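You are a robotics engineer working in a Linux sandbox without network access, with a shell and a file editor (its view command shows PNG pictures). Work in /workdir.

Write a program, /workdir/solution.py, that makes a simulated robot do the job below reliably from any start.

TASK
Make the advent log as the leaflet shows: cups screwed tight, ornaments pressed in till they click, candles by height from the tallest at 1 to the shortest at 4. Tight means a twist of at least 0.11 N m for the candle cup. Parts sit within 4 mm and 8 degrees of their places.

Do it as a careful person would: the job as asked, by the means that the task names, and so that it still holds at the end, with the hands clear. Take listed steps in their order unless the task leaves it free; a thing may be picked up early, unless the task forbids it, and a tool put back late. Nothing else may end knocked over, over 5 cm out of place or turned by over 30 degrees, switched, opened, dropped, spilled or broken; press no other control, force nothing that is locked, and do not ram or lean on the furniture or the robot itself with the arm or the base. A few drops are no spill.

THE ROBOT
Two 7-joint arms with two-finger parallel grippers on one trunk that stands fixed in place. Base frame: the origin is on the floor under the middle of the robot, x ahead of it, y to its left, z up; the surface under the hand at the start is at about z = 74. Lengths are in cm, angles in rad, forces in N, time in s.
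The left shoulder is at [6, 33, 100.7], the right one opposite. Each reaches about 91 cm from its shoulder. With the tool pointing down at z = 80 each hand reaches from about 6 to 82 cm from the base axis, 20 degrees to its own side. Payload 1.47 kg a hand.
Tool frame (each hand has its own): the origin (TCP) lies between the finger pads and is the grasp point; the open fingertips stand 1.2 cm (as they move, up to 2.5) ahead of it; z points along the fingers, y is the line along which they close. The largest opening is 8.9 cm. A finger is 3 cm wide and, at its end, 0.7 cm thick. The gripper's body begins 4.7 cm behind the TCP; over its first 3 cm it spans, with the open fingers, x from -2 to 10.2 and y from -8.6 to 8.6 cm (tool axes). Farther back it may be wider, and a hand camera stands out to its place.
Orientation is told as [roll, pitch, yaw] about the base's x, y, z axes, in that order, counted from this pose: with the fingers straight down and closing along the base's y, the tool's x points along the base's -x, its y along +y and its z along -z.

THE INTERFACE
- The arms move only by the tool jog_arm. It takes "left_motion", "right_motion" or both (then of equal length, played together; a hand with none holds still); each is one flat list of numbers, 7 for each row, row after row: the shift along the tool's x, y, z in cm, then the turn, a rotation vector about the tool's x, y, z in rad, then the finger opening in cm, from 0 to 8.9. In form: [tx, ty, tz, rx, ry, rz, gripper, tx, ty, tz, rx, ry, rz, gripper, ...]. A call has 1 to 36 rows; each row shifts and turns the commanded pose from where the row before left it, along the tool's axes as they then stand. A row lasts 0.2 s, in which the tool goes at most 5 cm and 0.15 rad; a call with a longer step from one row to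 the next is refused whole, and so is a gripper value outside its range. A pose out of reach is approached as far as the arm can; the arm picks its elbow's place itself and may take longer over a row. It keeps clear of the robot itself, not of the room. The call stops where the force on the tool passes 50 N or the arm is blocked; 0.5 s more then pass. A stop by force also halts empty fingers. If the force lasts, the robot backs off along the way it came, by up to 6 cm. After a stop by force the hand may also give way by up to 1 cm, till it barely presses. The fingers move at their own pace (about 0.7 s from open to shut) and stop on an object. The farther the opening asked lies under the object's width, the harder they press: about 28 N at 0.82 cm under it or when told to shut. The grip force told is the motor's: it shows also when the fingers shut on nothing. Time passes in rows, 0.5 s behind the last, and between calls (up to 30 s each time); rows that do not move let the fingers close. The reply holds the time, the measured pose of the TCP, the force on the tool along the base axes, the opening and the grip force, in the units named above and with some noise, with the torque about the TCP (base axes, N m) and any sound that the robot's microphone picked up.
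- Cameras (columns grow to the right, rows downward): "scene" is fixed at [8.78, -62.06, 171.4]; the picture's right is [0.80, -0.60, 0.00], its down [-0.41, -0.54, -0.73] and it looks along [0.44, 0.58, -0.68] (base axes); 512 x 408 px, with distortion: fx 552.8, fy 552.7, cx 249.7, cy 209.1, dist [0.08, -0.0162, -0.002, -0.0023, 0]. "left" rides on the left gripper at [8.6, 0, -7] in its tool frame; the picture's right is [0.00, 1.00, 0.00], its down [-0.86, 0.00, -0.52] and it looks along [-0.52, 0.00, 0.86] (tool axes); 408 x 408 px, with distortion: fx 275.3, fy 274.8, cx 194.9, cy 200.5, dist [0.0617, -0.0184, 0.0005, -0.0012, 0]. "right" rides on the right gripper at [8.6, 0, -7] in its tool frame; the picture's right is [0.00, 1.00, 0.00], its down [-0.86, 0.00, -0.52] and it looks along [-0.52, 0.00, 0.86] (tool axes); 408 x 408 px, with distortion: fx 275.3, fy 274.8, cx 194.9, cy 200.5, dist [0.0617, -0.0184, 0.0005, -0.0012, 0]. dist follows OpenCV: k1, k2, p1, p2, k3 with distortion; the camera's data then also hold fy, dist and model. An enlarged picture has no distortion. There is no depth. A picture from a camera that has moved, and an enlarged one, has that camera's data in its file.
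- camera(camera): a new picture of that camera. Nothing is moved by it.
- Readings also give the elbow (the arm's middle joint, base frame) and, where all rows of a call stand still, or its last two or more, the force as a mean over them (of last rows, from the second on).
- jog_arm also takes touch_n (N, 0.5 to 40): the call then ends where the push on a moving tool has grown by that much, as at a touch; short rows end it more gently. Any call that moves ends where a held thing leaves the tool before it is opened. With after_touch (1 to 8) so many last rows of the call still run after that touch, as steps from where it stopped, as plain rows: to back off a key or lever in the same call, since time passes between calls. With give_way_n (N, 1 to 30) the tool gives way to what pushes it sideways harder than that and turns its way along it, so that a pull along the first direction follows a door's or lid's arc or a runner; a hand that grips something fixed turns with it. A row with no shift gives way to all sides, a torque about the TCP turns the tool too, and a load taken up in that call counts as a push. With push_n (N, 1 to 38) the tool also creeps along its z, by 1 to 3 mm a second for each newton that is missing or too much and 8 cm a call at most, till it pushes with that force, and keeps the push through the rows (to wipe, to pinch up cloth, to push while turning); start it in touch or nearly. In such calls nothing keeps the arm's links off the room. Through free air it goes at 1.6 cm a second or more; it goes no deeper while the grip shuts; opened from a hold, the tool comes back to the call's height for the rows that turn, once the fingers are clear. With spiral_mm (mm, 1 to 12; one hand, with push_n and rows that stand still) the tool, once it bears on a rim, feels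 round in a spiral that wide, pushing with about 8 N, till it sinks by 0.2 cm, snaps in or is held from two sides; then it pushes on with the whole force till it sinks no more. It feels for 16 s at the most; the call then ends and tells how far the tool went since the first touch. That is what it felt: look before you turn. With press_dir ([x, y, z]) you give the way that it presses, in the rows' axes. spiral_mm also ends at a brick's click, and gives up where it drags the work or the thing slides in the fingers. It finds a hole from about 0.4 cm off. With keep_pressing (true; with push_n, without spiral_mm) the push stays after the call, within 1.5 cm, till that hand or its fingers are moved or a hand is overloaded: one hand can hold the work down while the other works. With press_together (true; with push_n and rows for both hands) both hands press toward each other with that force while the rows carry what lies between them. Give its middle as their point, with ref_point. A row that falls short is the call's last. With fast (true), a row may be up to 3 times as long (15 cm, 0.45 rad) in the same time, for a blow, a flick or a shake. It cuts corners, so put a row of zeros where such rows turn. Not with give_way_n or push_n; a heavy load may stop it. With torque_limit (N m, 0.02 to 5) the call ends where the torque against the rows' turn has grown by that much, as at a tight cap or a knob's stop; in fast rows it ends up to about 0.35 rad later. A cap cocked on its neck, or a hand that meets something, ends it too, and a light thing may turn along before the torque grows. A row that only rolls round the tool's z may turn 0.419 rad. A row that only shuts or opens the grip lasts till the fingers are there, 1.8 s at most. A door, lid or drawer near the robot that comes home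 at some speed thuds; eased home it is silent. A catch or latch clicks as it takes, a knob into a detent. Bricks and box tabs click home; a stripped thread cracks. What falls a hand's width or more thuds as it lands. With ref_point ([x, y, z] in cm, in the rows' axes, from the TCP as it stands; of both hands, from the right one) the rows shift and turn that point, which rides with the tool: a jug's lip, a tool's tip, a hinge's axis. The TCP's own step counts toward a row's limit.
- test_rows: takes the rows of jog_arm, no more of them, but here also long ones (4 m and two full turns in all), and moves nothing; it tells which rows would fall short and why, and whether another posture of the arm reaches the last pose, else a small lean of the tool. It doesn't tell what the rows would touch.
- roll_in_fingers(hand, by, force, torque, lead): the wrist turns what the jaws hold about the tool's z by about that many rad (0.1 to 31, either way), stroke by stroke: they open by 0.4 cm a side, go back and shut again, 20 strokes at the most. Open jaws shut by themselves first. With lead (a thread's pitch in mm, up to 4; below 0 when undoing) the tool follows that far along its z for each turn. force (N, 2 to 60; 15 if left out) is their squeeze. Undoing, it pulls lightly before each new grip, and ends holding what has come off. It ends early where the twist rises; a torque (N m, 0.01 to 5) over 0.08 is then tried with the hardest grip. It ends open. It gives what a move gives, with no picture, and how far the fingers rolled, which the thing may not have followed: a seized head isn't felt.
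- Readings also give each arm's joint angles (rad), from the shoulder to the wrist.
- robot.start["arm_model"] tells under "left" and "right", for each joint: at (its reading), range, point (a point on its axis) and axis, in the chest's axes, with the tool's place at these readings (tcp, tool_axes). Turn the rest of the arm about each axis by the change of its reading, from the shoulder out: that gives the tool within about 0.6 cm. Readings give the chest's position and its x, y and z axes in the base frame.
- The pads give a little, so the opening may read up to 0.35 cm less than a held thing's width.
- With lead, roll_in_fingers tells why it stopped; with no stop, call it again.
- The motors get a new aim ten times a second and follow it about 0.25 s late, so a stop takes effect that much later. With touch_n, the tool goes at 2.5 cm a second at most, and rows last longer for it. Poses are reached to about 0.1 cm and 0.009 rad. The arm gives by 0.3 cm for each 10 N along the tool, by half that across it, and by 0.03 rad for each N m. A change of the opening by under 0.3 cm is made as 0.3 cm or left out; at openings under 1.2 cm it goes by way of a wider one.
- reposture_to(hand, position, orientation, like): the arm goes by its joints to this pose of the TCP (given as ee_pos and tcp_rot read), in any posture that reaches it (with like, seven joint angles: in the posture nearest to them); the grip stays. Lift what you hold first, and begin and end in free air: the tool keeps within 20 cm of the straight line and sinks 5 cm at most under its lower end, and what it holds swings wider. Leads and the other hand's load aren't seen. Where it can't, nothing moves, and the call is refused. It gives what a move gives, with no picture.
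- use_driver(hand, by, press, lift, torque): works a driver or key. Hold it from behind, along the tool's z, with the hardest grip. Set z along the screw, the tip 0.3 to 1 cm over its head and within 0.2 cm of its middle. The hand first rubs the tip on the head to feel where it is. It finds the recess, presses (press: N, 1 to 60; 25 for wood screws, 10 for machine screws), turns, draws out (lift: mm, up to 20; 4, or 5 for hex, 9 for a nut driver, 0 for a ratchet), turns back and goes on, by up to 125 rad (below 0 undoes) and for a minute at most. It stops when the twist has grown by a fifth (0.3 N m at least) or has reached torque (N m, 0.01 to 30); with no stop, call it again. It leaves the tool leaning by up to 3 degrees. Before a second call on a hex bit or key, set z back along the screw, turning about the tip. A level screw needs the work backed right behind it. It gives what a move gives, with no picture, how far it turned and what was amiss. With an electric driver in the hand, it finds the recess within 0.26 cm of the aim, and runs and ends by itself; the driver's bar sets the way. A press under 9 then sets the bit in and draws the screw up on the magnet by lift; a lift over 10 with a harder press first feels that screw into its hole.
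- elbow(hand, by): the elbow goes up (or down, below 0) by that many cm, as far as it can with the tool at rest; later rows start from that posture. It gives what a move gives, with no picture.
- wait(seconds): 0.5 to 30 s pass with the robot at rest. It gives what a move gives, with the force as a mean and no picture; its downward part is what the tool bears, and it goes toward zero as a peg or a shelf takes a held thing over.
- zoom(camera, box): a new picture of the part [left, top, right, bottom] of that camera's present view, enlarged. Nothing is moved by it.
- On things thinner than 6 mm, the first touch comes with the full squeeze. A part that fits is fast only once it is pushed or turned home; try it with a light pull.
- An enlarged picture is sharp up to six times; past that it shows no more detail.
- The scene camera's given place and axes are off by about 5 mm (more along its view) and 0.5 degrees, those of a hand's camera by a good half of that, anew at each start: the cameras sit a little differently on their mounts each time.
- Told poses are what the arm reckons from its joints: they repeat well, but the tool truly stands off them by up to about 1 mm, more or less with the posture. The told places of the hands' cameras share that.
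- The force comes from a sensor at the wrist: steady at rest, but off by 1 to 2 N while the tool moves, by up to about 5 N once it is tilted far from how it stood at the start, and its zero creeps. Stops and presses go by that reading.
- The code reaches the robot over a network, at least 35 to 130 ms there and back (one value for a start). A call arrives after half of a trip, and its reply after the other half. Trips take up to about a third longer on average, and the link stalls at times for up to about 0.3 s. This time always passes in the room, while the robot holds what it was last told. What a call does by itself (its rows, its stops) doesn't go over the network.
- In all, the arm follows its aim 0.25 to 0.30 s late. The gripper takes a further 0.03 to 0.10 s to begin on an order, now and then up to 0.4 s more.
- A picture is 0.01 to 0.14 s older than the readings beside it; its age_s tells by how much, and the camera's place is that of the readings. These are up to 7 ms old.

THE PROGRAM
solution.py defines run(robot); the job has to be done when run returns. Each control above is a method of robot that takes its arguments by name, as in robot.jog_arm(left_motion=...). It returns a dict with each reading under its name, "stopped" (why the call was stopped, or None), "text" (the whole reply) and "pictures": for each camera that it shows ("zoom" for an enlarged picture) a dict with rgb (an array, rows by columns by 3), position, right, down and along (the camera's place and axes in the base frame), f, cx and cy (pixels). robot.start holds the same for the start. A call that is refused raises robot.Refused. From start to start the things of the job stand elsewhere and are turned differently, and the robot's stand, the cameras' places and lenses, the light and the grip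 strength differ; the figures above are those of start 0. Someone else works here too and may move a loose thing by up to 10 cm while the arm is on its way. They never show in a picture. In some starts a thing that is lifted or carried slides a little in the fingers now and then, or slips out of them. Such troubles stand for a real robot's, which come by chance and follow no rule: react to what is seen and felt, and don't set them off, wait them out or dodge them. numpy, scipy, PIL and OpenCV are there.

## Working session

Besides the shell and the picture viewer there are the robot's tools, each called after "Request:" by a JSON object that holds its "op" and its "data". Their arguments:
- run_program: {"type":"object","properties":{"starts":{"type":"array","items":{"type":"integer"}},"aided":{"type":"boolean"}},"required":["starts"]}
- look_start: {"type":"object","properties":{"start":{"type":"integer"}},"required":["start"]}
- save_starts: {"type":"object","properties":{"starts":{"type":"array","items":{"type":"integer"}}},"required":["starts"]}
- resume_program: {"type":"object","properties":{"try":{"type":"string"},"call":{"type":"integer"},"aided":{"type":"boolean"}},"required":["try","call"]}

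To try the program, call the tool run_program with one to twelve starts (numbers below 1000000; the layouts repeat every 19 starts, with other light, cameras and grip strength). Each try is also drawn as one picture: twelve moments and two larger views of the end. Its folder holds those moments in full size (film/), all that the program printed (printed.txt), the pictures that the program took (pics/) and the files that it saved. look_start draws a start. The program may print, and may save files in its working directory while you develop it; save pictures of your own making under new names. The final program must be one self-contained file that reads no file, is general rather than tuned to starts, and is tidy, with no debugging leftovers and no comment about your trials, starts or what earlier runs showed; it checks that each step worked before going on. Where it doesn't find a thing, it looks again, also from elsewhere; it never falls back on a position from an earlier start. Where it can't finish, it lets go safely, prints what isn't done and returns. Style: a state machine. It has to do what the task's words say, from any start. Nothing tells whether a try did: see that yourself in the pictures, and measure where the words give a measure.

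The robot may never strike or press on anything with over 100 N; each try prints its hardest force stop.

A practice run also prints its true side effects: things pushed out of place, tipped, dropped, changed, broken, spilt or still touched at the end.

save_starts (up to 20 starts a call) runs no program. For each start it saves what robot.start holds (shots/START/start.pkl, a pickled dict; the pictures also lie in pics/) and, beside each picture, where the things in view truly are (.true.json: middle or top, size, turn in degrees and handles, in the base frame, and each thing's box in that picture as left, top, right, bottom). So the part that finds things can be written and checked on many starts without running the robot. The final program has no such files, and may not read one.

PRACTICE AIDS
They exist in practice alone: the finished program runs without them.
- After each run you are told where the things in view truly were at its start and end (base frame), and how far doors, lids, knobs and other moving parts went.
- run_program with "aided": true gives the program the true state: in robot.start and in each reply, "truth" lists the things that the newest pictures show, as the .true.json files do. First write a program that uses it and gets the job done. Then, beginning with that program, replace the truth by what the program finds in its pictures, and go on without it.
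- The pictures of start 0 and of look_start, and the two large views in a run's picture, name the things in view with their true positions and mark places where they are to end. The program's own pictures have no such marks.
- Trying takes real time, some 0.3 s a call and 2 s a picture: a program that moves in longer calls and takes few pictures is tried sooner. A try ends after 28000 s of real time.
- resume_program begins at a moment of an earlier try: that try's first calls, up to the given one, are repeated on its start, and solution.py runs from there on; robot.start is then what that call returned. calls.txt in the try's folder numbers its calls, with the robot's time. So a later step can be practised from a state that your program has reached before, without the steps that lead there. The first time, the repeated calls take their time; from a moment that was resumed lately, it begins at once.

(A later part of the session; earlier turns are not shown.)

Request:
{"op": "run_program", "data": {"starts": [0,1,4,10,16], "aided": true}}

```text
start 0: the program ran to its end; ended at 1499 s after 1335 calls; force stops 4, the hardest at 52 N; side effects: none; picture: runs/012_start0/film.png
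truly, at the start (base frame, cm): log slice middle [66.1, 6.5, 76.6], turned -88.0 degrees; tallest candle middle [71.6, 31.5, 80.6], turned 86.0 degrees; tall candle middle [71.2, 25.6, 79.4], turned 86.0 degrees; short candle middle [76.9, 33.9, 77.7], turned -1.0 degrees; shortest candle middle [65.1, 32.0, 76.9], turned 86.0 degrees; candle cup middle [57.9, 41.0, 77.0], turned 76.0 degrees; candle cup middle [58.6, 24.2, 77.0], turned -83.0 degrees; candle cup middle [72.7, -10.5, 77.0], turned 92.0 degrees; candle cup middle [76.2, -24.9, 77.0], turned -107.0 degrees; frosted cone middle [59.7, -11.0, 77.2], turned -88.0 degrees; frosted cone middle [66.6, -22.7, 77.2], turned -88.0 degrees; wooden toadstool middle [66.2, -10.7, 76.8], turned -88.0 degrees; wooden toadstool middle [60.2, -23.0, 76.8], turned -88.0 degrees; star pick middle [72.9, -16.5, 79.9], turned -88.0 degrees; two-hook tree half middle [70.3, -69.9, 85.0], turned -90.0 degrees
truly, at the end (base frame, cm): log slice middle [69.5, 7.0, 76.6], turned -100.0 degrees; tallest candle middle [71.6, 31.5, 80.6], turned 86.0 degrees; tall candle middle [71.2, 25.6, 79.4], turned 86.0 degrees; short candle middle [76.9, 33.9, 77.7], turned -1.0 degrees; shortest candle middle [65.1, 32.0, 76.9], turned 86.0 degrees; candle cup middle [75.0, 10.7, 79.9], turned 45.0 degrees; candle cup middle [65.7, 12.4, 79.9], turned -106.0 degrees; candle cup middle [73.3, 1.5, 79.9], turned 108.0 degrees; candle cup middle [64.0, 3.2, 79.9], turned -85.0 degrees; frosted cone middle [61.8, 8.4, 80.2], turned -88.0 degrees; frosted cone middle [77.2, 5.5, 80.2], turned -124.0 degrees; wooden toadstool middle [66.2, -10.7, 76.8], turned -88.0 degrees; wooden toadstool middle [60.2, -23.0, 76.8], turned -88.0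 degrees; star pick middle [72.9, -16.5, 79.9], turned -88.0 degrees; candle board middle [65.1, 32.0, 74.8], turned -94.0 degrees; advent log leaflet middle [93.2, 2.5, 87.3], turned -91.0 degrees
align: the cup has shifted in the fingers
press: the cone did not click
press: the cone did not click
press: the cone did not click
press: the cone did not click
align: the log is not where it was
t 1499 cpu 60

start 1: the program ran to its end; ended at 432 s after 344 calls; force stops 0; side effects: none; picture: runs/012_start1/film.png
truly, at the start (base frame, cm): log slice middle [59.8, -7.0, 76.6], turned -90.0 degrees; tallest candle middle [69.2, 16.5, 80.6], turned 74.0 degrees; tall candle middle [67.5, 10.8, 79.4], turned 74.0 degrees; short candle middle [70.9, 22.3, 78.1], turned 74.0 degrees; shortest candle middle [63.0, 18.4, 76.9], turned 74.0 degrees; candle cup middle [61.8, 23.4, 77.0], turned -88.0 degrees; candle cup middle [47.9, 13.6, 75.4], turned -107.0 degrees; candle cup middle [71.1, -24.2, 75.4], turned -100.0 degrees; candle cup middle [68.6, -37.6, 77.0], turned 124.0 degrees; frosted cone middle [52.5, -20.2, 75.5], turned -41.0 degrees; frosted cone middle [59.0, -38.1, 77.2], turned -83.0 degrees; wooden toadstool middle [57.5, -26.2, 76.8], turned -83.0 degrees; wooden toadstool middle [52.5, -38.9, 76.8], turned -83.0 degrees; star pick middle [64.7, -31.4, 79.9], turned -83.0 degrees; candle board middle [63.0, 18.4, 74.8], turned -106.0 degrees; pick board middle [58.3, -32.2, 74.8], turned -83.0 degrees
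truly, at the end (base frame, cm): log slice middle [59.8, -7.0, 76.6], turned -90.0 degrees; tallest candle middle [69.2, 16.5, 80.6], turned 74.0 degrees; tall candle middle [67.5, 10.8, 79.4], turned 74.0 degrees; short candle middle [70.9, 22.3, 78.1], turned 74.0 degrees; shortest candle middle [63.0, 18.4, 76.9], turned 74.0 degrees; candle cup middle [61.8, 23.4, 77.0], turned -88.0 degrees; candle cup middle [47.8, 13.5, 75.4], turned -103.0 degrees; candle cup middle [71.1, -24.2, 75.4], turned -100.0 degrees; candle cup middle [68.6, -37.6, 77.0], turned 124.0 degrees; frosted cone middle [52.5, -20.2, 75.5], turned -41.0 degrees; frosted cone middle [59.0, -38.1, 77.2], turned -83.0 degrees; wooden toadstool middle [57.5, -26.2, 76.8], turned -83.0 degrees; wooden toadstool middle [52.5, -38.9, 76.8], turned -83.0 degrees; star pick middle [64.7, -31.4, 79.9], turned -83.0 degrees; pick board middle [58.3, -32.2, 74.8], turned -83.0 degrees; candle board middle [63.0, 18.4, 74.8], turned -106.0 degrees
carry: it found no way there; nothing moved
carry: it found no way there; nothing moved
carry: it found no way there; nothing moved
survey: the left arm was stopped on its way
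approach: no free way for the right arm
approach: no free way for the right arm
t 432 cpu 49

start 4: the program ran to its end; ended at 989 s after 710 calls; force stops 0; side effects: none; picture: runs/012_start4/film.png
truly, at the start (base frame, cm): log slice middle [62.3, 3.2, 76.6], turned -12.0 degrees; tallest candle middle [75.4, 29.9, 80.6], turned 92.0 degrees; tall candle middle [75.6, 23.9, 79.4], turned 92.0 degrees; short candle middle [75.3, 35.9, 78.1], turned 92.0 degrees; shortest candle middle [68.9, 29.7, 76.9], turned 92.0 degrees; candle cup middle [63.9, 33.5, 77.0], turned -23.0 degrees; candle cup middle [60.0, 25.1, 77.0], turned -143.0 degrees; candle cup middle [72.3, -15.0, 77.0], turned 90.0 degrees; candle cup middle [79.5, -28.6, 75.4], turned 84.0 degrees; frosted cone middle [59.3, -15.0, 77.2], turned -90.0 degrees; frosted cone middle [46.2, -19.6, 75.5], turned -80.0 degrees; wooden toadstool middle [65.8, -15.0, 76.8], turned -90.0 degrees; wooden toadstool middle [55.9, -35.1, 76.1], turned -142.0 degrees; star pick middle [72.3, -21.0, 79.9], turned -90.0 degrees; pick board middle [65.8, -21.0, 74.8], turned -90.0 degrees
truly, at the end (base frame, cm): log slice middle [62.2, 3.0, 76.6], turned -13.0 degrees; tallest candle middle [75.4, 29.9, 80.6], turned 92.0 degrees; tall candle middle [75.6, 23.9, 79.4], turned 92.0 degrees; short candle middle [75.3, 35.9, 78.1], turned 92.0 degrees; shortest candle middle [68.9, 29.7, 76.9], turned 92.0 degrees; candle cup middle [67.8, 6.6, 79.9], turned -43.0 degrees; candle cup middle [58.6, 8.6, 79.9], turned -151.0 degrees; candle cup middle [56.5, -0.5, 79.9], turned 121.0 degrees; candle cup middle [65.7, -2.6, 79.9], turned 143.0 degrees; frosted cone middle [63.9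, 10.6, 80.2], turned -58.0 degrees; frosted cone middle [60.5, -4.6, 80.2], turned -156.0 degrees; wooden toadstool middle [65.7, -14.9, 76.8], turned -94.0 degrees; wooden toadstool middle [55.9, -35.1, 76.1], turned -142.0 degrees; star pick middle [72.2, -20.9, 79.9], turned -90.0 degrees; pick board middle [65.7, -20.9, 74.8], turned -90.0 degrees; advent log leaflet middle [92.7, 4.6, 87.3], turned -88.0 degrees
carry: no free way for the right arm
carry: no free way for the right arm
carry: no free way for the right arm
carry: no free way for the right arm
carry: no free way for the right arm
carry: no free way for the right arm
t 989 cpu 74

start 10: the program ran to its end; ended at 988 s after 691 calls; force stops 0; side effects: none; picture: runs/012_start10/film.png
truly, at the start (base frame, cm): log slice middle [63.5, 4.7, 76.6], turned -179.0 degrees; tallest candle middle [74.8, 26.8, 80.6], turned 87.0 degrees; tall candle middle [74.5, 20.8, 79.4], turned 87.0 degrees; short candle middle [75.1, 32.8, 78.1], turned 87.0 degrees; shortest candle middle [68.3, 27.1, 76.9], turned 87.0 degrees; candle cup middle [66.6, 36.1, 77.0], turned 45.0 degrees; candle cup middle [61.5, 24.5, 77.0], turned -104.0 degrees; candle cup middle [78.2, -21.5, 75.4], turned -78.0 degrees; candle cup middle [72.4, -30.3, 77.0], turned -78.0 degrees; frosted cone middle [58.6, -10.2, 75.5], turned 9.0 degrees; frosted cone middle [65.3, -28.5, 77.2], turned -83.0 degrees; wooden toadstool middle [63.9, -16.6, 76.8], turned -83.0 degrees; wooden toadstool middle [58.9, -29.3, 76.8], turned -83.0 degrees; star pick middle [68.1, -7.2, 75.7], turned 176.0 degrees; candle board middle [68.3, 27.1, 74.8], turned -93.0 degrees; two-hook tree half middle [70.3, -74.9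, 85.0], turned -90.0 degrees
truly, at the end (base frame, cm): log slice middle [63.4, 4.7, 76.6], turned -177.0 degrees; tallest candle middle [74.8, 26.8, 80.6], turned 87.0 degrees; tall candle middle [74.5, 20.8, 79.4], turned 87.0 degrees; short candle middle [75.1, 32.8, 78.1], turned 87.0 degrees; shortest candle middle [68.3, 27.1, 76.9], turned 87.0 degrees; candle cup middle [58.4, 9.1, 79.9], turned 28.0 degrees; candle cup middle [67.8, 9.7, 79.9], turned -103.0 degrees; candle cup middle [68.3, 0.3, 79.9], turned -21.0 degrees; candle cup middle [58.9, -0.2, 79.9], turned -39.0 degrees; frosted cone middle [63.8, -3.1, 80.2], turned -87.0 degrees; frosted cone middle [63.7, 14.0, 80.0], turned -72.0 degrees; wooden toadstool middle [63.9, -16.6, 76.8], turned -83.0 degrees; wooden toadstool middle [58.9, -29.3, 76.8], turned -83.0 degrees; star pick middle [68.1, -7.2, 75.7], turned 175.0 degrees; candle board middle [68.3, 27.1, 74.8], turned -93.0 degrees; advent log leaflet middle [91.7, 3.4, 87.3], turned -91.0 degrees
survey: the marks on the log are not clear
carry: no free way for the right arm
release: the cone did not stay where it was put
approach: the cone is not where it was
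approach: the cone is not where it was
approach: the cone is not where it was
t 988 cpu 53

start 16: the program ran to its end; ended at 754 s after 593 calls; force stops 0; side effects: none; picture: runs/012_start16/film.png
truly, at the start (base frame, cm): log slice middle [59.8, -7.0, 76.6], turned -90.0 degrees; tallest candle middle [67.6, 20.3, 80.6], turned 78.0 degrees; tall candle middle [66.3, 14.4, 79.4], turned 78.0 degrees; short candle middle [68.8, 26.1, 78.1], turned 78.0 degrees; shortest candle middle [61.2, 21.6, 76.9], turned 78.0 degrees; candle cup middle [56.9, 24.9, 77.0], turned 39.0 degrees; candle cup middle [53.5, 10.6, 75.4], turned 175.0 degrees; candle cup middle [69.1, -20.1, 75.9], turned 131.0 degrees; candle cup middle [66.9, -34.8, 77.0], turned 89.0 degrees; frosted cone middle [47.5, -29.7, 75.5], turned 147.0 degrees; frosted cone middle [60.8, -37.0, 77.2], turned -90.0 degrees; wooden toadstool middle [60.8, -25.0, 76.8], turned -90.0 degrees; wooden toadstool middle [54.3, -37.0, 76.8], turned -90.0 degrees; star pick middle [51.4, -20.0, 74.7], turned -67.0 degrees; candle board middle [61.2, 21.6, 74.8], turned -102.0 degrees; pick board middle [60.8, -31.0, 74.8], turned -90.0 degrees
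truly, at the end (base frame, cm): log slice middle [59.5, -7.0, 76.6], turned -91.0 degrees; tallest candle middle [67.6, 20.3, 80.6], turned 78.0 degrees; tall candle middle [66.3, 14.4, 79.4], turned 78.0 degrees; short candle middle [68.8, 26.1, 78.1], turned 78.0 degrees; shortest candle middle [61.2, 21.6, 76.9], turned 78.0 degrees; candle cup middle [64.3, -2.3, 79.9], turned 25.0 degrees; candle cup middle [64.2, -11.7, 79.9], turned -89.0 degrees; candle cup middle [54.8, -11.7, 79.9], turned 106.0 degrees; candle cup middle [54.9, -2.3, 79.9], turned 131.0 degrees; frosted cone middle [47.5, -29.7, 75.5], turned 147.0 degrees; frosted cone middle [60.8, -37.0, 77.2], turned -90.0 degrees; wooden toadstool middle [60.8, -25.0, 76.8], turned -90.0 degrees; wooden toadstool middle [54.3, -37.0, 76.8], turned -90.0 degrees; star pick middle [51.4, -20.0, 74.7], turned -67.0 degrees; pick board middle [60.8, -31.0, 74.8], turned -90.0 degrees; candle board middle [61.2, 21.6, 74.8], turned -102.0 degrees
approach: the cone is not where it was
approach: the cone is not where it was
approach: the cone is not where it was
approach: the cone is not where it was
approach: the cone is not where it was
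approach: the cone is not where it was
t 754 cpu 54
```

```bash
cd /workdir && cat > lg.sh <<'E'
#!/bin/sh
# lg.sh run start : compact log
grep -v "^      #" /workdir/runs/$1_start$2/dbg.txt | grep -v "^    [a-z]" | grep -v "^\(CHOOSE\|APPROACH\|GRASP\|CARRY\|ALIGN\|LOWER\|RELEASE\) t=" | cut -c1-${3:-190}
E
chmod +x lg.sh; ./lg.sh 012 0
```

```text
SURVEY t=0 cpu=0
  log n 60 moved [ 0.17 -0.39  0.  ] 1.84
  log [66.07  6.51 78.5 ] 1.8 boards 2 leaflet [83.8  2.5 74. ] parts 13 [(array([-0.22,  0.09, -0.7 ]), array([-0.24,  0.38, -0.22])), (array([-0.12,  0.02, -0.35]), array([-0.05,  0.04, -0
  PLAN cup [59. 24. 77.] 0 left -> SLOT [61.2 11.1 78.8] lean 0 w 2.9 hold [0.  0.  3.3] cost 0.5 = 0.5 0.0 -0.0
  confirm d1 cup moved [ 0.01 -0.01  0.  ] c [58.62 24.17 77.  ] err [ 0.02 -0.03  0.  ] tilt 0.0 true 0 [8.39 8.84]
  log n 7 moved [ 0.02 -0.    0.  ] 0.06
  inhand d2 cup foot moved [ 0.03  0.02 -0.03] axis [ 0.78 -0.6 ] yaw 0.1 c [61.27 11.25 82.69] err [ 0.07 -0.05 -0.01] tilt 1.0 true 0 [11.76 15.48]
  confirm d3 cup moved [-0.01  0.08 -0.  ] c [61.23 11.08 80.2 ] err [ 0.03 -0.02 -0.  ] tilt 0.0 true 0 [8.71 8.84]
SCREW t=74 cpu=11
  confirm d4 cup moved [-0.08 -0.08 -0.  ] c [61.15 11.   80.2 ] err [-0.05 -0.1  -0.  ] tilt 0.0 true 0 [8.82 9.01]
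  PLAN cup [ 76. -25.  77.] 0 right -> SLOT [61.5  1.7 78.8] lean 7 w 2.9 hold [0.07 0.   3.3 ] cost 0.7 = 0.6 0.0 0.0
  confirm d5 cup moved [ 0.07 -0.02  0.  ] c [ 76.24 -24.96  77.  ] err [ 0.04 -0.06  0.  ] tilt 0.0 true 0 [7.53 8.39]
  log n 12 moved [-0.08 -0.02  0.  ] 0.03
  inhand d6 cup foot moved [-0.12 -0.02 -0.02] axis [-0.45 -0.47] yaw 0.0 c [61.59  1.66 82.61] err [-0.01 -0.04  0.01] tilt 0.7 true 1 [14.57 15.85]
  confirm d7 cup moved [ 0.04  0.05 -0.  ] c [61.48  1.65 80.2 ] err [-0.02 -0.05 -0.  ] tilt 0.0 true 0 [8.72 8.73]
SCREW t=170 cpu=14
  confirm d8 cup moved [ 0.01  0.   -0.  ] c [61.49  1.65 80.2 ] err [-0.01 -0.05 -0.  ] tilt 0.0 true 0 [8.77 9.08]
  PLAN cup [ 73. -10.  77.] 0 right -> SLOT [70.9  1.9 78.8] lean 14 w 2.9 hold [0.31 0.   3.96] cost 1.3 = 1.1 0.1 0.1
  confirm d9 cup moved [ 0.02 -0.06  0.  ] c [ 72.69 -10.51  77.  ] err [-0.01 -0.01  0.  ] tilt 0.0 true 0 [7.8  8.06]
  log n 8 moved [0.13 0.   0.  ] -0.12
  inhand d10 cup foot moved [0.11 0.08 0.02] axis [-0.01  0.28] yaw -0.0 c [71.04  1.73 82.72] err [0.04 0.03 0.02] tilt 0.3 true 1 [ 5.79 12.67]
  !! align Trouble('the cup has shifted in the fingers')
RECOVER t=236 cpu=15
SURVEY t=247 cpu=15
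  log n 55 moved [0.03 0.   0.  ] 0.15
  confirm d11 cup moved [0.   0.04 0.  ] c [61.5   1.68 79.9 ] err [-0.   -0.02  0.  ] tilt 0.0 true 0 [29.37 36.28]
  confirm d12 cup moved [ 0.01 -0.03  0.  ] c [61.18 11.01 79.9 ] err [0.08 0.01 0.  ] tilt 0.0 true 0 [35.17 36.65]
  log [66.03  6.5  78.5 ] 2.0 boards 2 leaflet [83.8  2.5 74. ] parts 13 [(array([-0.22,  0.09, -0.7 ]), array([-0.24,  0.38, -0.22])), (array([-0.12,  0.02, -0.35]), array([-0.05,  0.04, -0
  PLAN cup [ 73. -10.  77.] 0 right -> SLOT [70.9  2.  78.8] lean 14 w 2.9 hold [0.31 0.   3.96] cost 1.2 = 1.1 0.1 0.1
  confirm d13 cup moved [ 0.03 -0.06  0.  ] c [ 72.73 -10.54  77.  ] err [ 0.03 -0.04  0.  ] tilt 0.0 true 0 [7.78 8.05]
  log n 9 moved [ 0.1  -0.06  0.  ] -0.16
  inhand d14 cup foot moved [-0.01  0.22  0.04] axis [ 0.56 -0.07] yaw -0.2 c [70.9   2.08 82.72] err [ 0.1  -0.02  0.02] tilt 0.6 true 0 [12.08 15.44]
  confirm d15 cup moved [-0.06 -0.14 -0.  ] c [70.93  1.99 80.2 ] err [ 0.03 -0.01 -0.  ] tilt 0.0 true 0 [6.88 7.89]
SCREW t=320 cpu=23
  confirm d16 cup moved [-0.06 -0.01 -0.  ] c [70.86  1.99 80.2 ] err [-0.04 -0.01 -0.  ] tilt 0.0 true 0 [8.17 8.65]
  PLAN cup [58. 41. 77.] 0 left -> SLOT [70.7 11.3 78.8] lean 0 w 2.9 hold [0.  0.  3.3] cost 0.5 = 0.5 0.0 0.0
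  confirm d17 cup moved [-0.   -0.04  0.  ] c [58.04 41.   77.  ] err [ 0.14 -0.    0.  ] tilt 0.0 true 0 [8.59 8.91]
  log n 10 moved [-0.43  0.08  0.  ] -1.19
  inhand d18 cup foot moved [-0.09 -0.03  0.03] axis [0.81 0.33] yaw 0.2 c [70.58 11.25 82.7 ] err [-0.02 -0.15  0.1 ] tilt 0.9 true 0 [14.12 16.33]
  confirm d19 cup moved [ 0.01 -0.02 -0.  ] c [70.33 11.25 80.2 ] err [ 0.03 -0.05 -0.  ] tilt 0.0 true 0 [8.71 8.88]
SCREW t=535 cpu=26
  confirm d20 cup moved [-0.01 -0.03 -0.  ] c [70.32 11.21 80.2 ] err [ 0.02 -0.09 -0.  ] tilt 0.0 true 0 [8.7  9.02]
  PLAN cone [ 60. -11.  77.] 0 right -> SLOT [57.9  6.4 77.9] lean 0 w 2.88 hold [0.   0.   4.15] cost 1.2 = 1.1 0.1 -0.0
  confirm d21 cone moved [ 0.05 -0.04 -0.  ] c [ 59.67 -11.    77.23] err [-0.03 -0.    0.03] tilt 0.0 true 0 [6.38 6.74]
  log n 9 moved [-0.04  0.01  0.  ] 0.15
  inhand d22 cone foot moved [ 0.11 -0.17 -0.09] axis [-0.33  0.3 ] yaw 0.0 c [58.01  6.21 83.07] err [ 0.11 -0.19 -0.03] tilt 0.4 true 0 [10.66 10.91]
  confirm d23 cone moved [ 0.1  -0.21 -0.  ] c [57.89  6.37 80.23] err [-0.01 -0.03 -0.07] tilt 0.0 true 0 [6.05 6.75]
PRESS t=634 cpu=29
  PLAN cone [ 67. -23.  77.] 0 right -> SLOT [73.4  6.6 77.9] lean 22 w 2.88 hold [0.75 0.   4.35] cost 3.5 = 2.3 0.9 0.2
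  confirm d24 cone moved [-0.02 -0.06 -0.  ] c [ 66.63 -22.79  77.23] err [-0.07 -0.09  0.03] tilt 0.0 true 0 [4.43 4.91]
  log n 7 moved [0.02 0.05 0.  ] 0.15
  inhand d25 cone foot moved [-0.13  0.11 -0.01] axis [ 0.73 -0.47] yaw 0.0 c [73.4   6.54 82.97] err [-0.1  -0.06 -0.03] tilt 0.9 true 0 [11.69 12.19]
  confirm d26 cone moved [ 0.1  -0.08 -0.  ] c [73.48  6.57 80.23] err [-0.02 -0.03  0.03] tilt 0.0 true 0 [3.86 4.67]
PRESS t=680 cpu=31
  !! press Trouble('the cone did not click')
RECOVER t=900 cpu=31
SURVEY t=900 cpu=31
  log n 37 moved [-0.02  0.02  0.  ] -0.91
  confirm d27 cup moved [-0.01  0.    0.  ] c [72.41 10.97 79.9 ] err [ 0.01 -0.03  0.  ] tilt 0.0 true 0 [28.54 35.57]
  confirm d28 cup moved [-0.    0.04  0.  ] c [71.93  1.62 79.9 ] err [0.03 0.02 0.  ] tilt 0.0 true 0 [34.73 37.22]
  confirm d29 cup moved [-0.    0.03  0.  ] c [62.54  2.11 79.9 ] err [0.04 0.01 0.  ] tilt 0.0 true 0 [29.42 36.51]
  confirm d30 cup moved [-0.01 -0.03  0.  ] c [63.02 11.43 79.9 ] err [ 0.02 -0.07  0.  ] tilt 0.0 true 0 [35.04 36.68]
  confirm d31 cone moved [-0.01  0.14 -0.  ] c [75.25  6.14 80.23] err [ 0.05 -0.06  0.03] tilt 0.0 true 0 [19.47 25.62]
  confirm d32 cone moved [-0.04  0.07 -0.  ] c [59.67  6.95 80.13] err [-0.03  0.05 -0.07] tilt 0.0 true 0 [20.61 26.52]
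  log [67.48  6.52 78.5 ] -3.0 boards 2 leaflet [83.8  2.5 74. ] parts 13 [(array([-0.22,  0.09, -0.7 ]), array([-0.24,  0.38, -0.22])), (array([-0.12,  0.02, -0.35]), array([-0.05,  0.04, -
PRESS t=936 cpu=36
  !! press Trouble('the cone did not click')
RECOVER t=1096 cpu=37
SURVEY t=1096 cpu=37
  log n 36 moved [0.02 0.02 0.  ] 1.20
  confirm d33 cup moved [-0.02 -0.01  0.  ] c [74.4  10.73 79.9 ] err [-0.   -0.07  0.  ] tilt 0.0 true 0 [33.34 36.94]
  confirm d34 cup moved [-0.    0.04  0.  ] c [73.14  1.46 79.9 ] err [ 0.04 -0.04  0.  ] tilt 0.0 true 0 [34.36 37.32]
  confirm d35 cup moved [-0.02  0.06  0.  ] c [63.8   2.75 79.9 ] err [0.   0.05 0.  ] tilt 0.0 true 0 [29.61 36.47]
  confirm d36 cup moved [-0.02 -0.01  0.  ] c [65.08 12.   79.9 ] err [-0.02 -0.    0.  ] tilt 0.0 true 0 [34.54 36.38]
  confirm d37 cone moved [ 0.03  0.12 -0.  ] c [76.86  5.66 80.23] err [ 0.06 -0.04  0.03] tilt 0.0 true 0 [19.63 25.69]
  confirm d38 cone moved [-0.03  0.07 -0.  ] c [61.37  7.78 80.13] err [-0.03 -0.02 -0.07] tilt 0.0 true 0 [20.35 26.58]
  log [69.12  6.72 78.5 ] -7.8 boards 2 leaflet [83.8  2.5 74. ] parts 13 [(array([-0.22,  0.09, -0.7 ]), array([-0.24,  0.38, -0.22])), (array([-0.12,  0.02, -0.35]), array([-0.05,  0.04, -
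PRESS t=1131 cpu=42
  !! press Trouble('the cone did not click')
RECOVER t=1260 cpu=43
SURVEY t=1260 cpu=43
  log n 35 moved [-0.11  0.02  0.  ] -0.98
  confirm d39 cup moved [-0.02 -0.    0.  ] c [74.94 10.54 79.9 ] err [ 0.04 -0.06  0.  ] tilt 0.0 true 0 [33.65 37.31]
  confirm d40 cup moved [-0.    0.04  0.  ] c [73.51  1.29 79.9 ] err [ 0.01 -0.01  0.  ] tilt 0.0 true 0 [34.69 37.38]
  confirm d41 cup moved [-0.01  0.05  0.  ] c [64.22  2.73 79.9 ] err [0.02 0.03 0.  ] tilt 0.0 true 0 [29.69 36.6 ]
  confirm d42 cup moved [-0.02 -0.02  0.  ] c [65.64 11.96 79.9 ] err [ 0.04 -0.04  0.  ] tilt 0.0 true 0 [34.64 36.44]
  confirm d43 cone moved [ 0.02  0.16 -0.  ] c [77.3   5.46 80.23] err [ 0.   -0.04  0.03] tilt 0.0 true 0 [19.54 25.95]
  confirm d44 cone moved [-0.03  0.05 -0.  ] c [61.86  7.8  80.13] err [-0.04  0.   -0.07] tilt 0.0 true 0 [20.46 26.79]
  log [69.59  6.62 78.5 ] -8.8 boards 2 leaflet [83.8  2.5 74. ] parts 13 [(array([-0.22,  0.09, -0.7 ]), array([-0.24,  0.38, -0.22])), (array([-0.12,  0.02, -0.35]), array([-0.05,  0.04, -
PRESS t=1296 cpu=48
  !! press Trouble('the cone did not click')
RECOVER t=1429 cpu=49
SURVEY t=1429 cpu=49
  log n 6 moved [0.02 0.   0.  ] 0.00
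  confirm d45 cup NONE [-30.79  35.  ]
  confirm d46 cup NONE [-26.66  31.44]
  confirm d47 cup NONE [-27.2   33.08]
  confirm d48 cup NONE [-23.53  29.37]
  confirm d49 cone NONE [-19.9   19.99]
  confirm d50 cone NONE [-19.38  19.48]
  log [70.62  6.1  78.5 ] 51.2 boards 2 leaflet [83.95  2.5  74.  ] parts 13 [(array([-0.22,  0.09, -0.7 ]), array([-0.24,  0.38, -0.22])), (array([-0.12,  0.02, -0.35]), array([-0.05,  0.04
  PLAN cup [67. 11. 80.] 0 left -> SLOT [69.9 12.7 78.8] lean 0 w 2.9 hold [0.  0.  3.3] cost 0.5 = 0.5 0.0 0.0
  confirm d51 cup moved [0.04 0.03 0.  ] c [66.7  11.46 79.9 ] err [ 0.1  -0.04  0.  ] tilt 0.0 true 0 [8.87 8.99]
  log n 1 moved [-0.47 -0.36  0.  ] 3.15
  !! align Trouble('the log is not where it was')
RECOVER t=1492 cpu=60
```

```bash
cd /workdir && sed -n '/^PRESS t=634/,/^RECOVER t=900/p' runs/012_start0/dbg.txt | cut -c1-170 | awk 'NR<25 || (NR>45 && NR<100) || NR%12==0'
```

```text
PRESS t=634 cpu=29
      #386 636 jog r  [57.61, 6.62, 88.53] [  1.   1. -61.] F [0.2, -0.1, -0.6] Tz -0.01 w 0.0  
      #387 637 rep r  [57.88, 6.42, 89.14] [  0.   0. -63.] F [0.3, -0.6, -0.6] Tz -0.02 w 0.0  
      #388 638 jog r  [57.83, 6.4, 86.1] [  0.   0. -63.] F [0.3, -0.5, -0.5] Tz 0.0 w 0.0  
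      #389 640 jog r {'touch_n': 3} [57.84, 6.43, 85.46] [  0.   0. -63.] F [0.2, 0.1, 0.1] Tz 0.0 w 0.0 stopped in row 8 (right): TOUCH 
      #390 641 jog r  [57.87, 6.45, 85.45] [  0.   0. -63.] F [0.1, -0.4, 2.5] Tz -0.01 w 0.0  
      #391 642 jog r  [57.97, 6.47, 85.44] [  0.   0. -63.] F [-1.2, -0.6, 6.1] Tz -0.01 w 0.0  
      #392 642 jog r  [57.93, 6.45, 85.42] [  1.   0. -63.] F [-1.2, -0.4, 8.3] Tz -0.01 w 0.0  
      #393 643 jog r  [57.99, 6.48, 85.4] [  1.   0. -63.] F [-1.4, -0.6, 11.3] Tz -0.01 w 0.0  
      #394 644 jog r  [57.93, 6.44, 85.41] [  1.   0. -63.] F [-0.8, -0.7, 14.1] Tz 0.0 w 0.0  
      #395 645 jog r  [57.84, 6.39, 85.29] [  1.   0. -63.] F [-0.2, 0.0, 14.7] Tz 0.0 w 0.0  ['heard: snap']
      #396 646 jog r  [57.85, 6.41, 85.39] [  0.   0. -63.] F [0.2, -0.2, -0.3] Tz -0.01 w 0.0  
      #397 647 jog r  [57.86, 6.43, 85.44] [  0.   0. -63.] F [0.3, -0.3, -0.3] Tz -0.01 w 0.0  
      #398 649 jog r  [57.88, 6.42, 89.13] [  0.   0. -63.] F [0.4, -0.3, -0.6] Tz -0.01 w 0.0  
CHOOSE t=649 cpu=29
  PLAN cone [ 67. -23.  77.] 0 right -> SLOT [73.4  6.6 77.9] lean 22 w 2.88 hold [0.75 0.   4.35] cost 3.5 = 2.3 0.9 0.2
APPROACH t=649 cpu=30
      #399 650 jog r  [57.88, 6.42, 89.09] [  0.   0. -63.] F [0.4, -0.2, -0.6] Tz -0.01 w 4.4  
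      #400 652 rep r  [65.61, -26.04, 85.38] [   0.   22. -107.] F [0.4, -0.4, -0.4] Tz 0.02 w 4.4  
  confirm d24 cone moved [-0.02 -0.06 -0.  ] c [ 66.63 -22.79  77.23] err [-0.07 -0.09  0.03] tilt 0.0 true 0 [4.43 4.91]
GRASP t=652 cpu=30
      #402 655 jog r {'touch_n': 6} [66.36, -23.4, 78.89] [  -0.   22. -107.] F [0.3, -0.3, -0.5] Tz 0.02 w 4.4  
      #403 657 jog r  [66.35, -23.42, 78.9] [   0.   22. -107.] F [0.4, -0.4, -0.4] Tz 0.02 w 2.84  
      #404 659 jog r {'touch_n': 12} [66.36, -23.47, 81.31] [   0.   22. -107.] F [0.4, -0.1, -0.7] Tz 0.01 w 2.84  
      #415 676 jog r {'push_n': 8, 'spiral_mm': 4} [72.92, 6.08, 81.76] [   0.   23. -134.] F [0.6, -0.5, 0.5] Tz 0.03 w 2.8 stopped in row 3 (right): it sank and bears a
      #422 690 jog l  [73.23, 6.74, 86.11] [ -0.   8. 170.] F [-0.2, -0.6, 0.0] Tz 0.04 w 0.0  
      #423 692 jog l {'touch_n': 3} [73.12, 6.8, 85.37] [ -0.   8. 170.] F [-0.3, -0.2, 0.5] Tz 0.02 w 0.0 stopped in row 9 (left): TOUCH 
      #424 693 jog l  [73.24, 6.73, 85.37] [ -0.   8. 170.] F [-1.6, 0.4, 2.6] Tz 0.02 w 0.0  
      #425 694 jog l  [73.22, 6.74, 85.36] [  0.   8. 170.] F [-0.4, 0.4, 5.5] Tz 0.02 w 0.0  
      #426 694 jog l  [73.22, 6.74, 85.35] [  0.   8. 170.] F [-1.5, 0.9, 7.7] Tz 0.01 w 0.0  
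      #427 695 jog l  [73.21, 6.74, 85.35] [  0.   9. 170.] F [-1.3, 1.5, 10.4] Tz 0.0 w 0.0  
      #428 696 jog l  [73.19, 6.75, 85.34] [  0.   9. 171.] F [1.2, 1.3, 11.9] Tz 0.0 w 0.0  
      #429 697 jog l  [73.18, 6.78, 85.34] [  0.   9. 171.] F [1.3, 1.1, 14.2] Tz 0.0 w 0.0  
      #430 698 jog l  [73.17, 6.78, 85.34] [  0.   9. 171.] F [2.7, 1.0, 15.7] Tz 0.01 w 0.0  
      #431 698 jog l  [73.14, 6.78, 85.33] [  0.  10. 171.] F [5.1, 1.8, 18.3] Tz 0.02 w 0.0  
      #432 699 jog l  [73.14, 6.78, 85.33] [  0.  10. 171.] F [3.8, 2.4, 20.5] Tz 0.02 w 0.0  
      #433 700 jog l  [73.11, 6.78, 85.32] [  0.  10. 171.] F [5.1, 3.3, 23.2] Tz 0.1 w 0.0  
      #434 701 jog l  [73.1, 6.78, 85.32] [  0.  10. 171.] F [4.6, 4.3, 25.4] Tz 0.06 w 0.0  
      #435 702 jog l  [73.1, 6.78, 85.31] [ -0.  11. 171.] F [3.3, 6.0, 28.9] Tz 0.03 w 0.0  
      #436 703 jog l  [73.11, 6.77, 85.31] [ -0.  10. 171.] F [-0.3, 7.8, 32.0] Tz 0.03 w 0.0  
      #437 703 jog l  [73.11, 6.77, 85.31] [ -0.  10. 171.] F [-2.1, 9.5, 35.5] Tz 0.03 w 0.0  
      #438 705 jog l  [73.19, 6.71, 85.37] [ -0.  10. 171.] F [-1.3, 0.4, 2.3] Tz 0.02 w 0.0 stopped in row 1 (left): the arm was blocked 
      #439 706 jog l  [73.19, 6.71, 85.35] [ -0.  10. 171.] F [-2.8, 1.0, 5.4] Tz 0.01 w 0.0  
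      #440 706 jog l  [73.18, 6.7, 85.35] [ -0.  11. 171.] F [-0.9, 0.9, 6.8] Tz 0.02 w 0.0  
      #441 707 jog l  [73.17, 6.7, 85.34] [ -0.  11. 171.] F [-2.1, 2.3, 9.9] Tz 0.01 w 0.0  
      #442 708 jog l  [73.16, 6.7, 85.34] [ -0.  11. 171.] F [-1.7, 2.0, 11.4] Tz 0.02 w 0.0  
      #443 709 jog l  [73.16, 6.7, 85.33] [ -0.  11. 171.] F [-1.7, 1.8, 14.6] Tz 0.01 w 0.0  
      #444 710 jog l  [73.16, 6.7, 85.33] [ -0.  12. 171.] F [-2.6, 2.2, 16.7] Tz 0.02 w 0.0  
      #445 710 jog l  [73.15, 6.71, 85.33] [ -0.  12. 171.] F [-1.8, 1.8, 18.4] Tz 0.01 w 0.0  
      #446 711 jog l  [73.14, 6.71, 85.33] [ -0.  12. 171.] F [-2.2, 1.6, 21.2] Tz 0.01 w 0.0  
      #447 712 jog l  [73.14, 6.72, 85.32] [  0.  12. 171.] F [-2.7, 0.6, 23.2] Tz 0.01 w 0.0  
      #448 713 jog l  [73.13, 6.73, 85.35] [  0.  12. 171.] F [0.0, -0.9, 25.1] Tz 0.01 w 0.0  
      #449 714 jog l  [73.14, 6.74, 85.34] [  0.  12. 171.] F [-2.1, -1.2, 27.6] Tz 0.03 w 0.0  
      #450 714 jog l  [73.14, 6.75, 85.34] [  0.  13. 171.] F [-3.9, -1.6, 30.6] Tz 0.02 w 0.0  
      #451 715 jog l  [73.13, 6.75, 85.34] [  1.  13. 170.] F [-3.8, -2.0, 32.1] Tz 0.01 w 0.0  
      #452 717 jog l  [73.15, 6.74, 85.39] [  1.  13. 170.] F [-2.5, -0.2, 2.4] Tz 0.05 w 0.0 stopped in row 1 (left): the arm was blocked 
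      #453 718 jog l  [73.19, 6.78, 85.39] [  1.  13. 170.] F [-1.2, -1.5, 4.8] Tz 0.03 w 0.0  
      #454 718 jog l  [73.18, 6.79, 85.39] [  1.  13. 170.] F [-0.7, -1.9, 6.4] Tz 0.03 w 0.0  
      #455 719 jog l  [73.17, 6.8, 85.38] [  1.  14. 170.] F [-1.1, -1.9, 9.3] Tz 0.02 w 0.0  
      #456 720 jog l  [73.18, 6.8, 85.38] [  1.  14. 170.] F [-2.4, -1.4, 11.6] Tz 0.02 w 0.0  
      #457 721 jog l  [73.16, 6.8, 85.37] [  1.  14. 170.] F [-1.0, -1.3, 14.5] Tz 0.02 w 0.0  
      #458 722 jog l  [73.15, 6.81, 85.37] [  1.  14. 170.] F [-0.3, -1.8, 15.8] Tz 0.03 w 0.0  
      #459 722 jog l  [73.16, 6.81, 85.37] [  1.  14. 170.] F [-1.7, -0.4, 19.0] Tz 0.03 w 0.0  
      #460 723 jog l  [73.16, 6.8, 85.36] [  1.  14. 171.] F [-2.5, 0.9, 21.2] Tz 0.03 w 0.0  
      #461 724 jog l  [73.16, 6.81, 85.36] [  1.  15. 171.] F [-4.2, 2.6, 24.5] Tz 0.03 w 0.0  
      #462 725 jog l  [73.14, 6.81, 85.36] [  1.  15. 171.] F [-2.0, 2.4, 25.8] Tz 0.03 w 0.0  
      #463 726 jog l  [73.15, 6.8, 85.36] [  1.  15. 171.] F [-4.6, 5.5, 29.6] Tz 0.03 w 0.0  
      #464 726 jog l  [73.15, 6.79, 85.35] [  1.  15. 171.] F [-5.4, 6.8, 32.1] Tz 0.04 w 0.0  
      #465 727 jog l  [73.15, 6.78, 85.35] [  1.  15. 171.] F [-8.0, 9.9, 35.8] Tz 0.04 w 0.0  
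      #466 728 jog l  [73.15, 6.78, 85.35] [  1.  15. 171.] F [-8.8, 11.1, 38.2] Tz 0.04 w 0.0  
      #467 729 jog l  [73.12, 6.77, 85.38] [  0.  15. 171.] F [-2.9, 0.8, 3.0] Tz 0.04 w 0.0 stopped in row 1 (left): the arm was blocked 
      #468 730 jog l  [73.2, 6.68, 85.4] [  0.  15. 171.] F [-4.3, 2.1, 5.9] Tz 0.04 w 0.0  
      #469 731 jog l  [73.19, 6.66, 85.4] [  0.  16. 171.] F [-2.2, 1.8, 7.0] Tz 0.05 w 0.0  
      #470 732 jog l  [73.18, 6.65, 85.39] [  0.  16. 171.] F [-3.6, 3.2, 10.5] Tz 0.05 w 0.0  
      #471 733 jog l  [73.18, 6.65, 85.39] [  0.  16. 171.] F [-3.2, 2.8, 12.0] Tz 0.04 w 0.0  
      #472 734 jog l  [73.16, 6.65, 85.38] [  0.  16. 171.] F [-1.8, 3.0, 14.7] Tz 0.04 w 0.0  
      #473 734 jog l  [73.14, 6.64, 85.39] [  1.  17. 171.] F [0.8, 1.4, 15.7] Tz 0.06 w 0.0  
      #474 735 jog l  [73.13, 6.65, 85.39] [  1.  17. 171.] F [0.2, 0.7, 18.4] Tz 0.06 w 0.0  
      #475 736 jog l  [73.1, 6.66, 85.38] [  1.  17. 171.] F [2.3, -1.2, 19.4] Tz 0.05 w 0.0  
      #484 744 jog l  [73.24, 6.83, 85.41] [  2.  18. 171.] F [-6.8, -0.4, 10.6] Tz 0.02 w 0.0  
      #496 754 jog l  [73.12, 6.66, 85.44] [  2.  20. 171.] F [-4.8, 1.0, 6.0] Tz 0.06 w 0.0  
      #508 764 jog l  [73.15, 6.78, 85.39] [  3.  22. 171.] F [-10.8, -6.5, 33.5] Tz 0.04 w 0.0  
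      #520 774 jog l  [73.34, 6.76, 85.41] [  3.  24. 172.] F [-10.2, 13.9, 31.8] Tz 0.08 w 0.0  
      #532 784 jog l  [73.16, 6.71, 85.4] [  3.  26. 172.] F [-10.6, -6.5, 23.6] Tz 0.07 w 0.0  
      #544 795 jog l  [73.14, 6.75, 85.48] [  3.  28. 172.] F [-11.3, 13.2, 25.7] Tz 0.09 w 0.0  
      #556 805 jog l  [73.22, 6.69, 85.45] [  3.  30. 173.] F [-11.3, -0.1, 18.4] Tz 0.1 w 0.0  
      #568 815 jog l  [73.26, 6.84, 85.53] [  4.  32. 173.] F [-11.6, 7.1, 15.5] Tz 0.08 w 0.0  
      #580 826 jog l  [73.21, 6.58, 85.49] [  4.  34. 174.] F [-11.6, -2.7, 10.5] Tz 0.09 w 0.0  
      #592 836 jog l  [73.18, 6.86, 85.39] [  4.  36. 175.] F [-10.9, 10.2, 39.3] Tz 0.14 w 0.0  
      #604 846 jog l  [73.06, 6.6, 85.36] [  5.  38. 175.] F [-10.7, -5.0, 28.8] Tz 0.09 w 0.0  
      #616 856 jog l  [73.04, 6.87, 85.26] [  7.  40. 175.] F [-11.0, 7.9, 24.6] Tz 0.13 w 0.0  
      #628 866 jog l  [73.25, 6.62, 85.08] [  7.  42. 176.] F [-16.5, -1.4, 17.8] Tz 0.11 w 0.0  
      #640 876 jog l  [73.34, 6.7, 85.03] [  8.  44. 177.] F [-11.0, 4.0, 9.0] Tz 0.12 w 0.0  
      #652 886 jog l  [73.19, 6.76, 84.45] [ 10.  46. 177.] F [-27.3, -4.1, 33.9] Tz -0.05 w 0.0  
      #664 898 jog l  [73.64, 6.8, 85.19] [  0.   8. 171.] F [-0.3, -0.2, -0.2] Tz 0.03 w 0.0  
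```

```bash
cd /workdir && grep -n "#41[0-9] \|#38[0-5] \|#37[5-9] " runs/012_start0/dbg.txt | cut -c1-420; echo; ./lg.sh 012 1 | tail -32; grep -c . runs/012_start1/calls.txt
```

```text
387:      #379 616 rep l  [35.45, 22.51, 105.41] [ -0. -24. -45.] F [-0.6, -0.5, -0.3] Tz 0.06 w 4.05  
389:      #380 617 jog r  [57.72, 6.65, 83.41] [ -0.   0. -59.] F [0.2, 0.0, -0.5] Tz -0.01 w 2.8  
390:      #381 620 jog r {'touch_n': 4} [57.73, 6.63, 82.61] [ -0.   0. -59.] F [0.4, 0.0, -0.2] Tz 0.0 w 2.8 stopped in row 9 (right): TOUCH 
391:      #382 631 jog r {'push_n': 8, 'spiral_mm': 4} [57.64, 6.75, 81.49] [  1.   1. -61.] F [1.0, 0.0, 0.3] Tz 0.0 w 2.76 stopped in row 3 (right): it sank and bears again, or is held from two sides ['the right tool went since the first touch: [-0.09, 0.07, -1.12]']
393:      #383 632 jog r  [57.64, 6.75, 81.48] [  1.   1. -61.] F [0.1, -0.4, -0.2] Tz -0.01 w 4.33  
394:      #384 634 jog r  [57.62, 6.61, 88.56] [  1.   1. -61.] F [0.3, -0.1, -0.6] Tz -0.01 w 4.33  
428:      #412 669 rep l  [35.39, 22.6, 105.39] [  0. -24. -45.] F [-0.6, -0.6, -0.5] Tz 0.07 w 4.05  
430:      #413 671 jog r  [72.96, 6.17, 83.48] [   1.   22. -134.] F [0.4, -0.2, -0.6] Tz 0.01 w 2.84  
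431:      #414 673 jog r {'touch_n': 4} [72.96, 6.19, 82.71] [   1.   22. -134.] F [0.4, 0.0, -0.4] Tz 0.01 w 2.8 stopped in row 9 (right): TOUCH 
432:      #415 676 jog r {'push_n': 8, 'spiral_mm': 4} [72.92, 6.08, 81.76] [   0.   23. -134.] F [0.6, -0.5, 0.5] Tz 0.03 w 2.8 stopped in row 3 (right): it sank and bears again, or is held from two sides ['the right tool went since the first touch: [-0.12, -0.19, -0.98]', 'heard: snap']
434:      #416 678 jog r  [72.92, 6.08, 81.75] [   0.   23. -134.] F [0.2, -0.1, -0.4] Tz 0.0 w 4.35  
435:      #417 680 jog r  [71.04, 4.11, 88.13] [   0.   23. -134.] F [0.3, -0.1, -0.6] Tz 0.01 w 4.35  
439:      #419 684 rep r  [35.39, -22.58, 105.34] [ -0. -24.  45.] F [0.1, -0.2, -0.3] Tz 0.0 w 4.35  

  PLAN cup [48. 13. 75.] 90 left -> SLOT [55.1 -2.3 78.8] lean 32 w 2.9 hold [1.6  0.   3.94] cost 5.2 = 2.9 1.8 0.4
  confirm d6 cup moved [-0.05  0.05 -0.09] c [47.78 13.45 75.44] err [-0.02 -0.05  0.04] tilt 87.9 true 89 [8.12 8.85]
  !! carry Refused('it found no way there; nothing moved')
RECOVER t=183 cpu=20
SURVEY t=192 cpu=20
  log n 66 moved [-0.04 -0.01  0.  ] -0.01
  log [59.76 -7.01 78.5 ] 0.0 boards 2 leaflet [78.55 -8.9  74.  ] parts 13 [(array([-0.1 , -0.2 ,  0.29]), array([0.04, 0.08, 0.2 ])), (array([ 0.04, -0.03,  0.08]), array([-0.05, -0.  , -0
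  examine d7 cup c [ 71.19 -24.18  75.39] err [ 0.09  0.02 -0.01] tilt 87.0 true 86 [12.09 16.16]
  examine d8 cup c [47.9  13.43 75.47] err [ 0.   -0.07  0.07] tilt 89.1 true 88 [15.93 17.97]
  PLAN cup [48. 13. 75.] 89 left -> SLOT [55.1 -2.3 78.8] lean 32 w 2.9 hold [1.6  0.   3.94] cost 5.1 = 2.9 1.7 0.4
  confirm d9 cup moved [-0.03  0.05 -0.06] c [47.87 13.46 75.44] err [-0.03 -0.04  0.04] tilt 88.0 true 88 [8.12 8.83]
  !! carry Refused('it found no way there; nothing moved')
RECOVER t=278 cpu=29
SURVEY t=288 cpu=29
  !! survey Trouble('the left arm was stopped on its way')
RECOVER t=294 cpu=30
SURVEY t=294 cpu=30
  log n 66 moved [-0.03 -0.    0.  ] -0.01
  log [59.77 -7.   78.5 ] 0.0 boards 2 leaflet [78.55 -8.9  74.  ] parts 13 [(array([-0.1 , -0.2 ,  0.29]), array([0.04, 0.08, 0.2 ])), (array([ 0.04, -0.03,  0.08]), array([-0.05, -0.  , -0
  examine d10 cup c [ 71.17 -24.19  75.38] err [ 0.07  0.01 -0.02] tilt 87.5 true 86 [12.14 16.1 ]
  examine d11 cup c [47.8  13.46 75.44] err [-0.   -0.04  0.04] tilt 87.4 true 88 [15.88 17.99]
  PLAN cup [48. 13. 75.] 87 right -> SLOT [64.5 -2.3 78.8] lean 32 w 2.9 hold [1.6  0.   3.94] cost 5.5 = 2.9 2.1 0.4
  !! approach Trouble('no free way for the right arm')
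RECOVER t=362 cpu=39
SURVEY t=362 cpu=39
  log n 66 moved [-0.03  0.    0.  ] 0.03
  log [59.77 -7.   78.5 ] 0.1 boards 2 leaflet [78.55 -8.9  74.  ] parts 13 [(array([-0.1 , -0.2 ,  0.29]), array([0.04, 0.08, 0.2 ])), (array([ 0.04, -0.03,  0.08]), array([-0.05, -0.  , -0
  examine d12 cup c [ 71.18 -24.21  75.36] err [ 0.08 -0.01 -0.04] tilt 86.6 true 86 [11.97 16.12]
  examine d13 cup c [47.82 13.4  75.5 ] err [ 0.02 -0.1   0.1 ] tilt 90.7 true 88 [15.37 17.93]
  PLAN cup [48. 13. 76.] 91 right -> SLOT [64.5 -2.3 78.8] lean 32 w 2.9 hold [1.6  0.   3.94] cost 5.6 = 2.9 2.2 0.4
  !! approach Trouble('no free way for the right arm')
RECOVER t=432 cpu=49
341
```

```bash
cd /workdir && sed -n '/^APPROACH/,/^SURVEY t=1[0-9][0-9]/p' runs/012_start1/dbg.txt | head -24 | cut -c1-220; echo ...; sed -n '/^RECOVER t=278/,/^SURVEY t=294/p' runs/012_start1/dbg.txt | cut -c1-260; grep -n -i "refus\|no way" runs/012_start1/calls.txt | cut -c1-500 | head; tail -3 runs/012_start1/calls.txt | cut -c1-400
```

```text
APPROACH t=72 cpu=10
      #59 75 jog l  [52.4, 10.88, 84.24] [  0. -21. 150.] F [-0.1, 0.0, 0.2] Tz -0.01 w 4.44  
      #60 78 rep l  [39.7, 16.03, 95.82] [  44.   42. -141.] F [-0.2, -0.3, 0.4] Tz 0.09 w 4.44  
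      #61 80 rep l  [39.74, 15.97, 80.77] [  0.  58. 163.] F [0.3, 0.4, 0.5] Tz 0.0 w 4.44  
  confirm d3 cup moved [-0.04  0.03 -0.09] c [47.81 13.53 75.43] err [-0.09 -0.07  0.03] tilt 88.0 true 89 [8.03 8.82]
GRASP t=80 cpu=10
      #63 84 jog l {'touch_n': 6} [45.45, 14.27, 77.1] [  0.  58. 163.] F [0.0, -0.3, 0.1] Tz 0.09 w 4.44  
      #64 85 jog l  [45.43, 14.27, 77.11] [  0.  58. 163.] F [0.1, -0.4, 0.2] Tz 0.09 w 2.84  
      #65 86 jog l {'touch_n': 12} [45.4, 14.24, 79.47] [  0.  58. 163.] F [0.2, -0.2, -0.7] Tz 0.07 w 2.84  
CARRY t=86 cpu=10
      #66 88 rep l  [45.34, 14.28, 94.46] [  0.  58. 163.] F [0.2, 0.0, -0.1] Tz 0.06 w 2.84  
  !! carry Refused('it found no way there; nothing moved')
RECOVER t=88 cpu=10
      #67 90 jog l {'touch_n': 12} [45.42, 14.31, 96.89] [  1.  58. 164.] F [0.0, -0.1, -0.2] Tz 0.07 w 2.84  
      #68 92 rep l  [45.41, 14.23, 79.45] [  0.  58. 163.] F [0.1, -0.2, -0.6] Tz 0.08 w 2.84  
      #69 95 jog l {'touch_n': 4} [45.41, 14.22, 77.13] [  0.  58. 163.] F [-0.3, -0.1, 0.0] Tz 0.08 w 2.84  
      #70 96 jog l  [45.41, 14.22, 77.13] [  0.  58. 163.] F [-0.2, -0.2, 0.1] Tz 0.09 w 3.67  
      #71 98 jog l  [39.61, 15.95, 80.84] [  0.  58. 163.] F [0.1, -0.8, 0.1] Tz 0.14 w 3.67  
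SURVEY t=98 cpu=10
      #72 100 rep l  [35.43, 9.55, 90.81] [  0.  58. 152.] F [0.0, -0.2, 0.3] Tz 0.07 w 3.67  
      #73 102 rep l  [39.6, 15.94, 95.8] [  1.  58. 163.] F [-0.1, -0.3, 0.4] Tz 0.11 w 3.67  
      #74 106 rep l  [53.02, 30.82, 103.64] [ -0.   3. -30.] F [-0.3, -0.1, 0.3] Tz -0.01 w 3.67  
      #75 107 jog l  [53.05, 30.77, 103.63] [ -0.   3. -30.] F [-0.1, -0.4, 0.5] Tz -0.01 w 8.84  
      #81 110 rep l  [65.8, 30.99, 103.09] [  -0.   11. -115.] F [-0.3, -0.3, 0.3] Tz 0.0 w 8.84  
...
RECOVER t=278 cpu=29
      #215 280 jog l {'touch_n': 12} [45.38, 14.12, 96.92] [  0.  57. 167.] F [0.4, 0.1, -0.6] Tz 0.03 w 2.84  
      #216 281 rep l  [45.43, 14.08, 79.42] [  0.  57. 166.] F [0.2, -0.3, -0.7] Tz 0.08 w 2.84  
      #217 285 jog l {'touch_n': 4} [45.45, 14.04, 77.28] [  0.  57. 166.] F [0.1, 0.1, -0.1] Tz 0.03 w 2.84 stopped in row 12 (left): TOUCH 
      #218 286 jog l  [45.46, 14.03, 77.28] [  0.  57. 166.] F [0.1, 0.1, 0.3] Tz 0.03 w 3.64  
      #219 288 jog l  [39.68, 15.45, 81.09] [  0.  57. 166.] F [0.2, 0.1, 0.5] Tz 0.04 w 3.64  
SURVEY t=288 cpu=29
      #220 291 rep l  [34.01, 7.36, 81.05] [  0.  57. 151.] F [0.6, 0.5, 0.3] Tz -0.06 w 3.64  
      #221 294 rep l  [29.55, 7.27, 103.25] [  7. -25. -84.] F [0.0, 0.2, 0.2] Tz -0.01 w 3.64 stopped (left): the arm was blocked (forearm on something outside) 
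  !! survey Trouble('the left arm was stopped on its way')
RECOVER t=294 cpu=30
SURVEY t=294 cpu=30
339 426.8 s zoom
340 430.8 s reposture_to
341 432.0 s jog_arm
```

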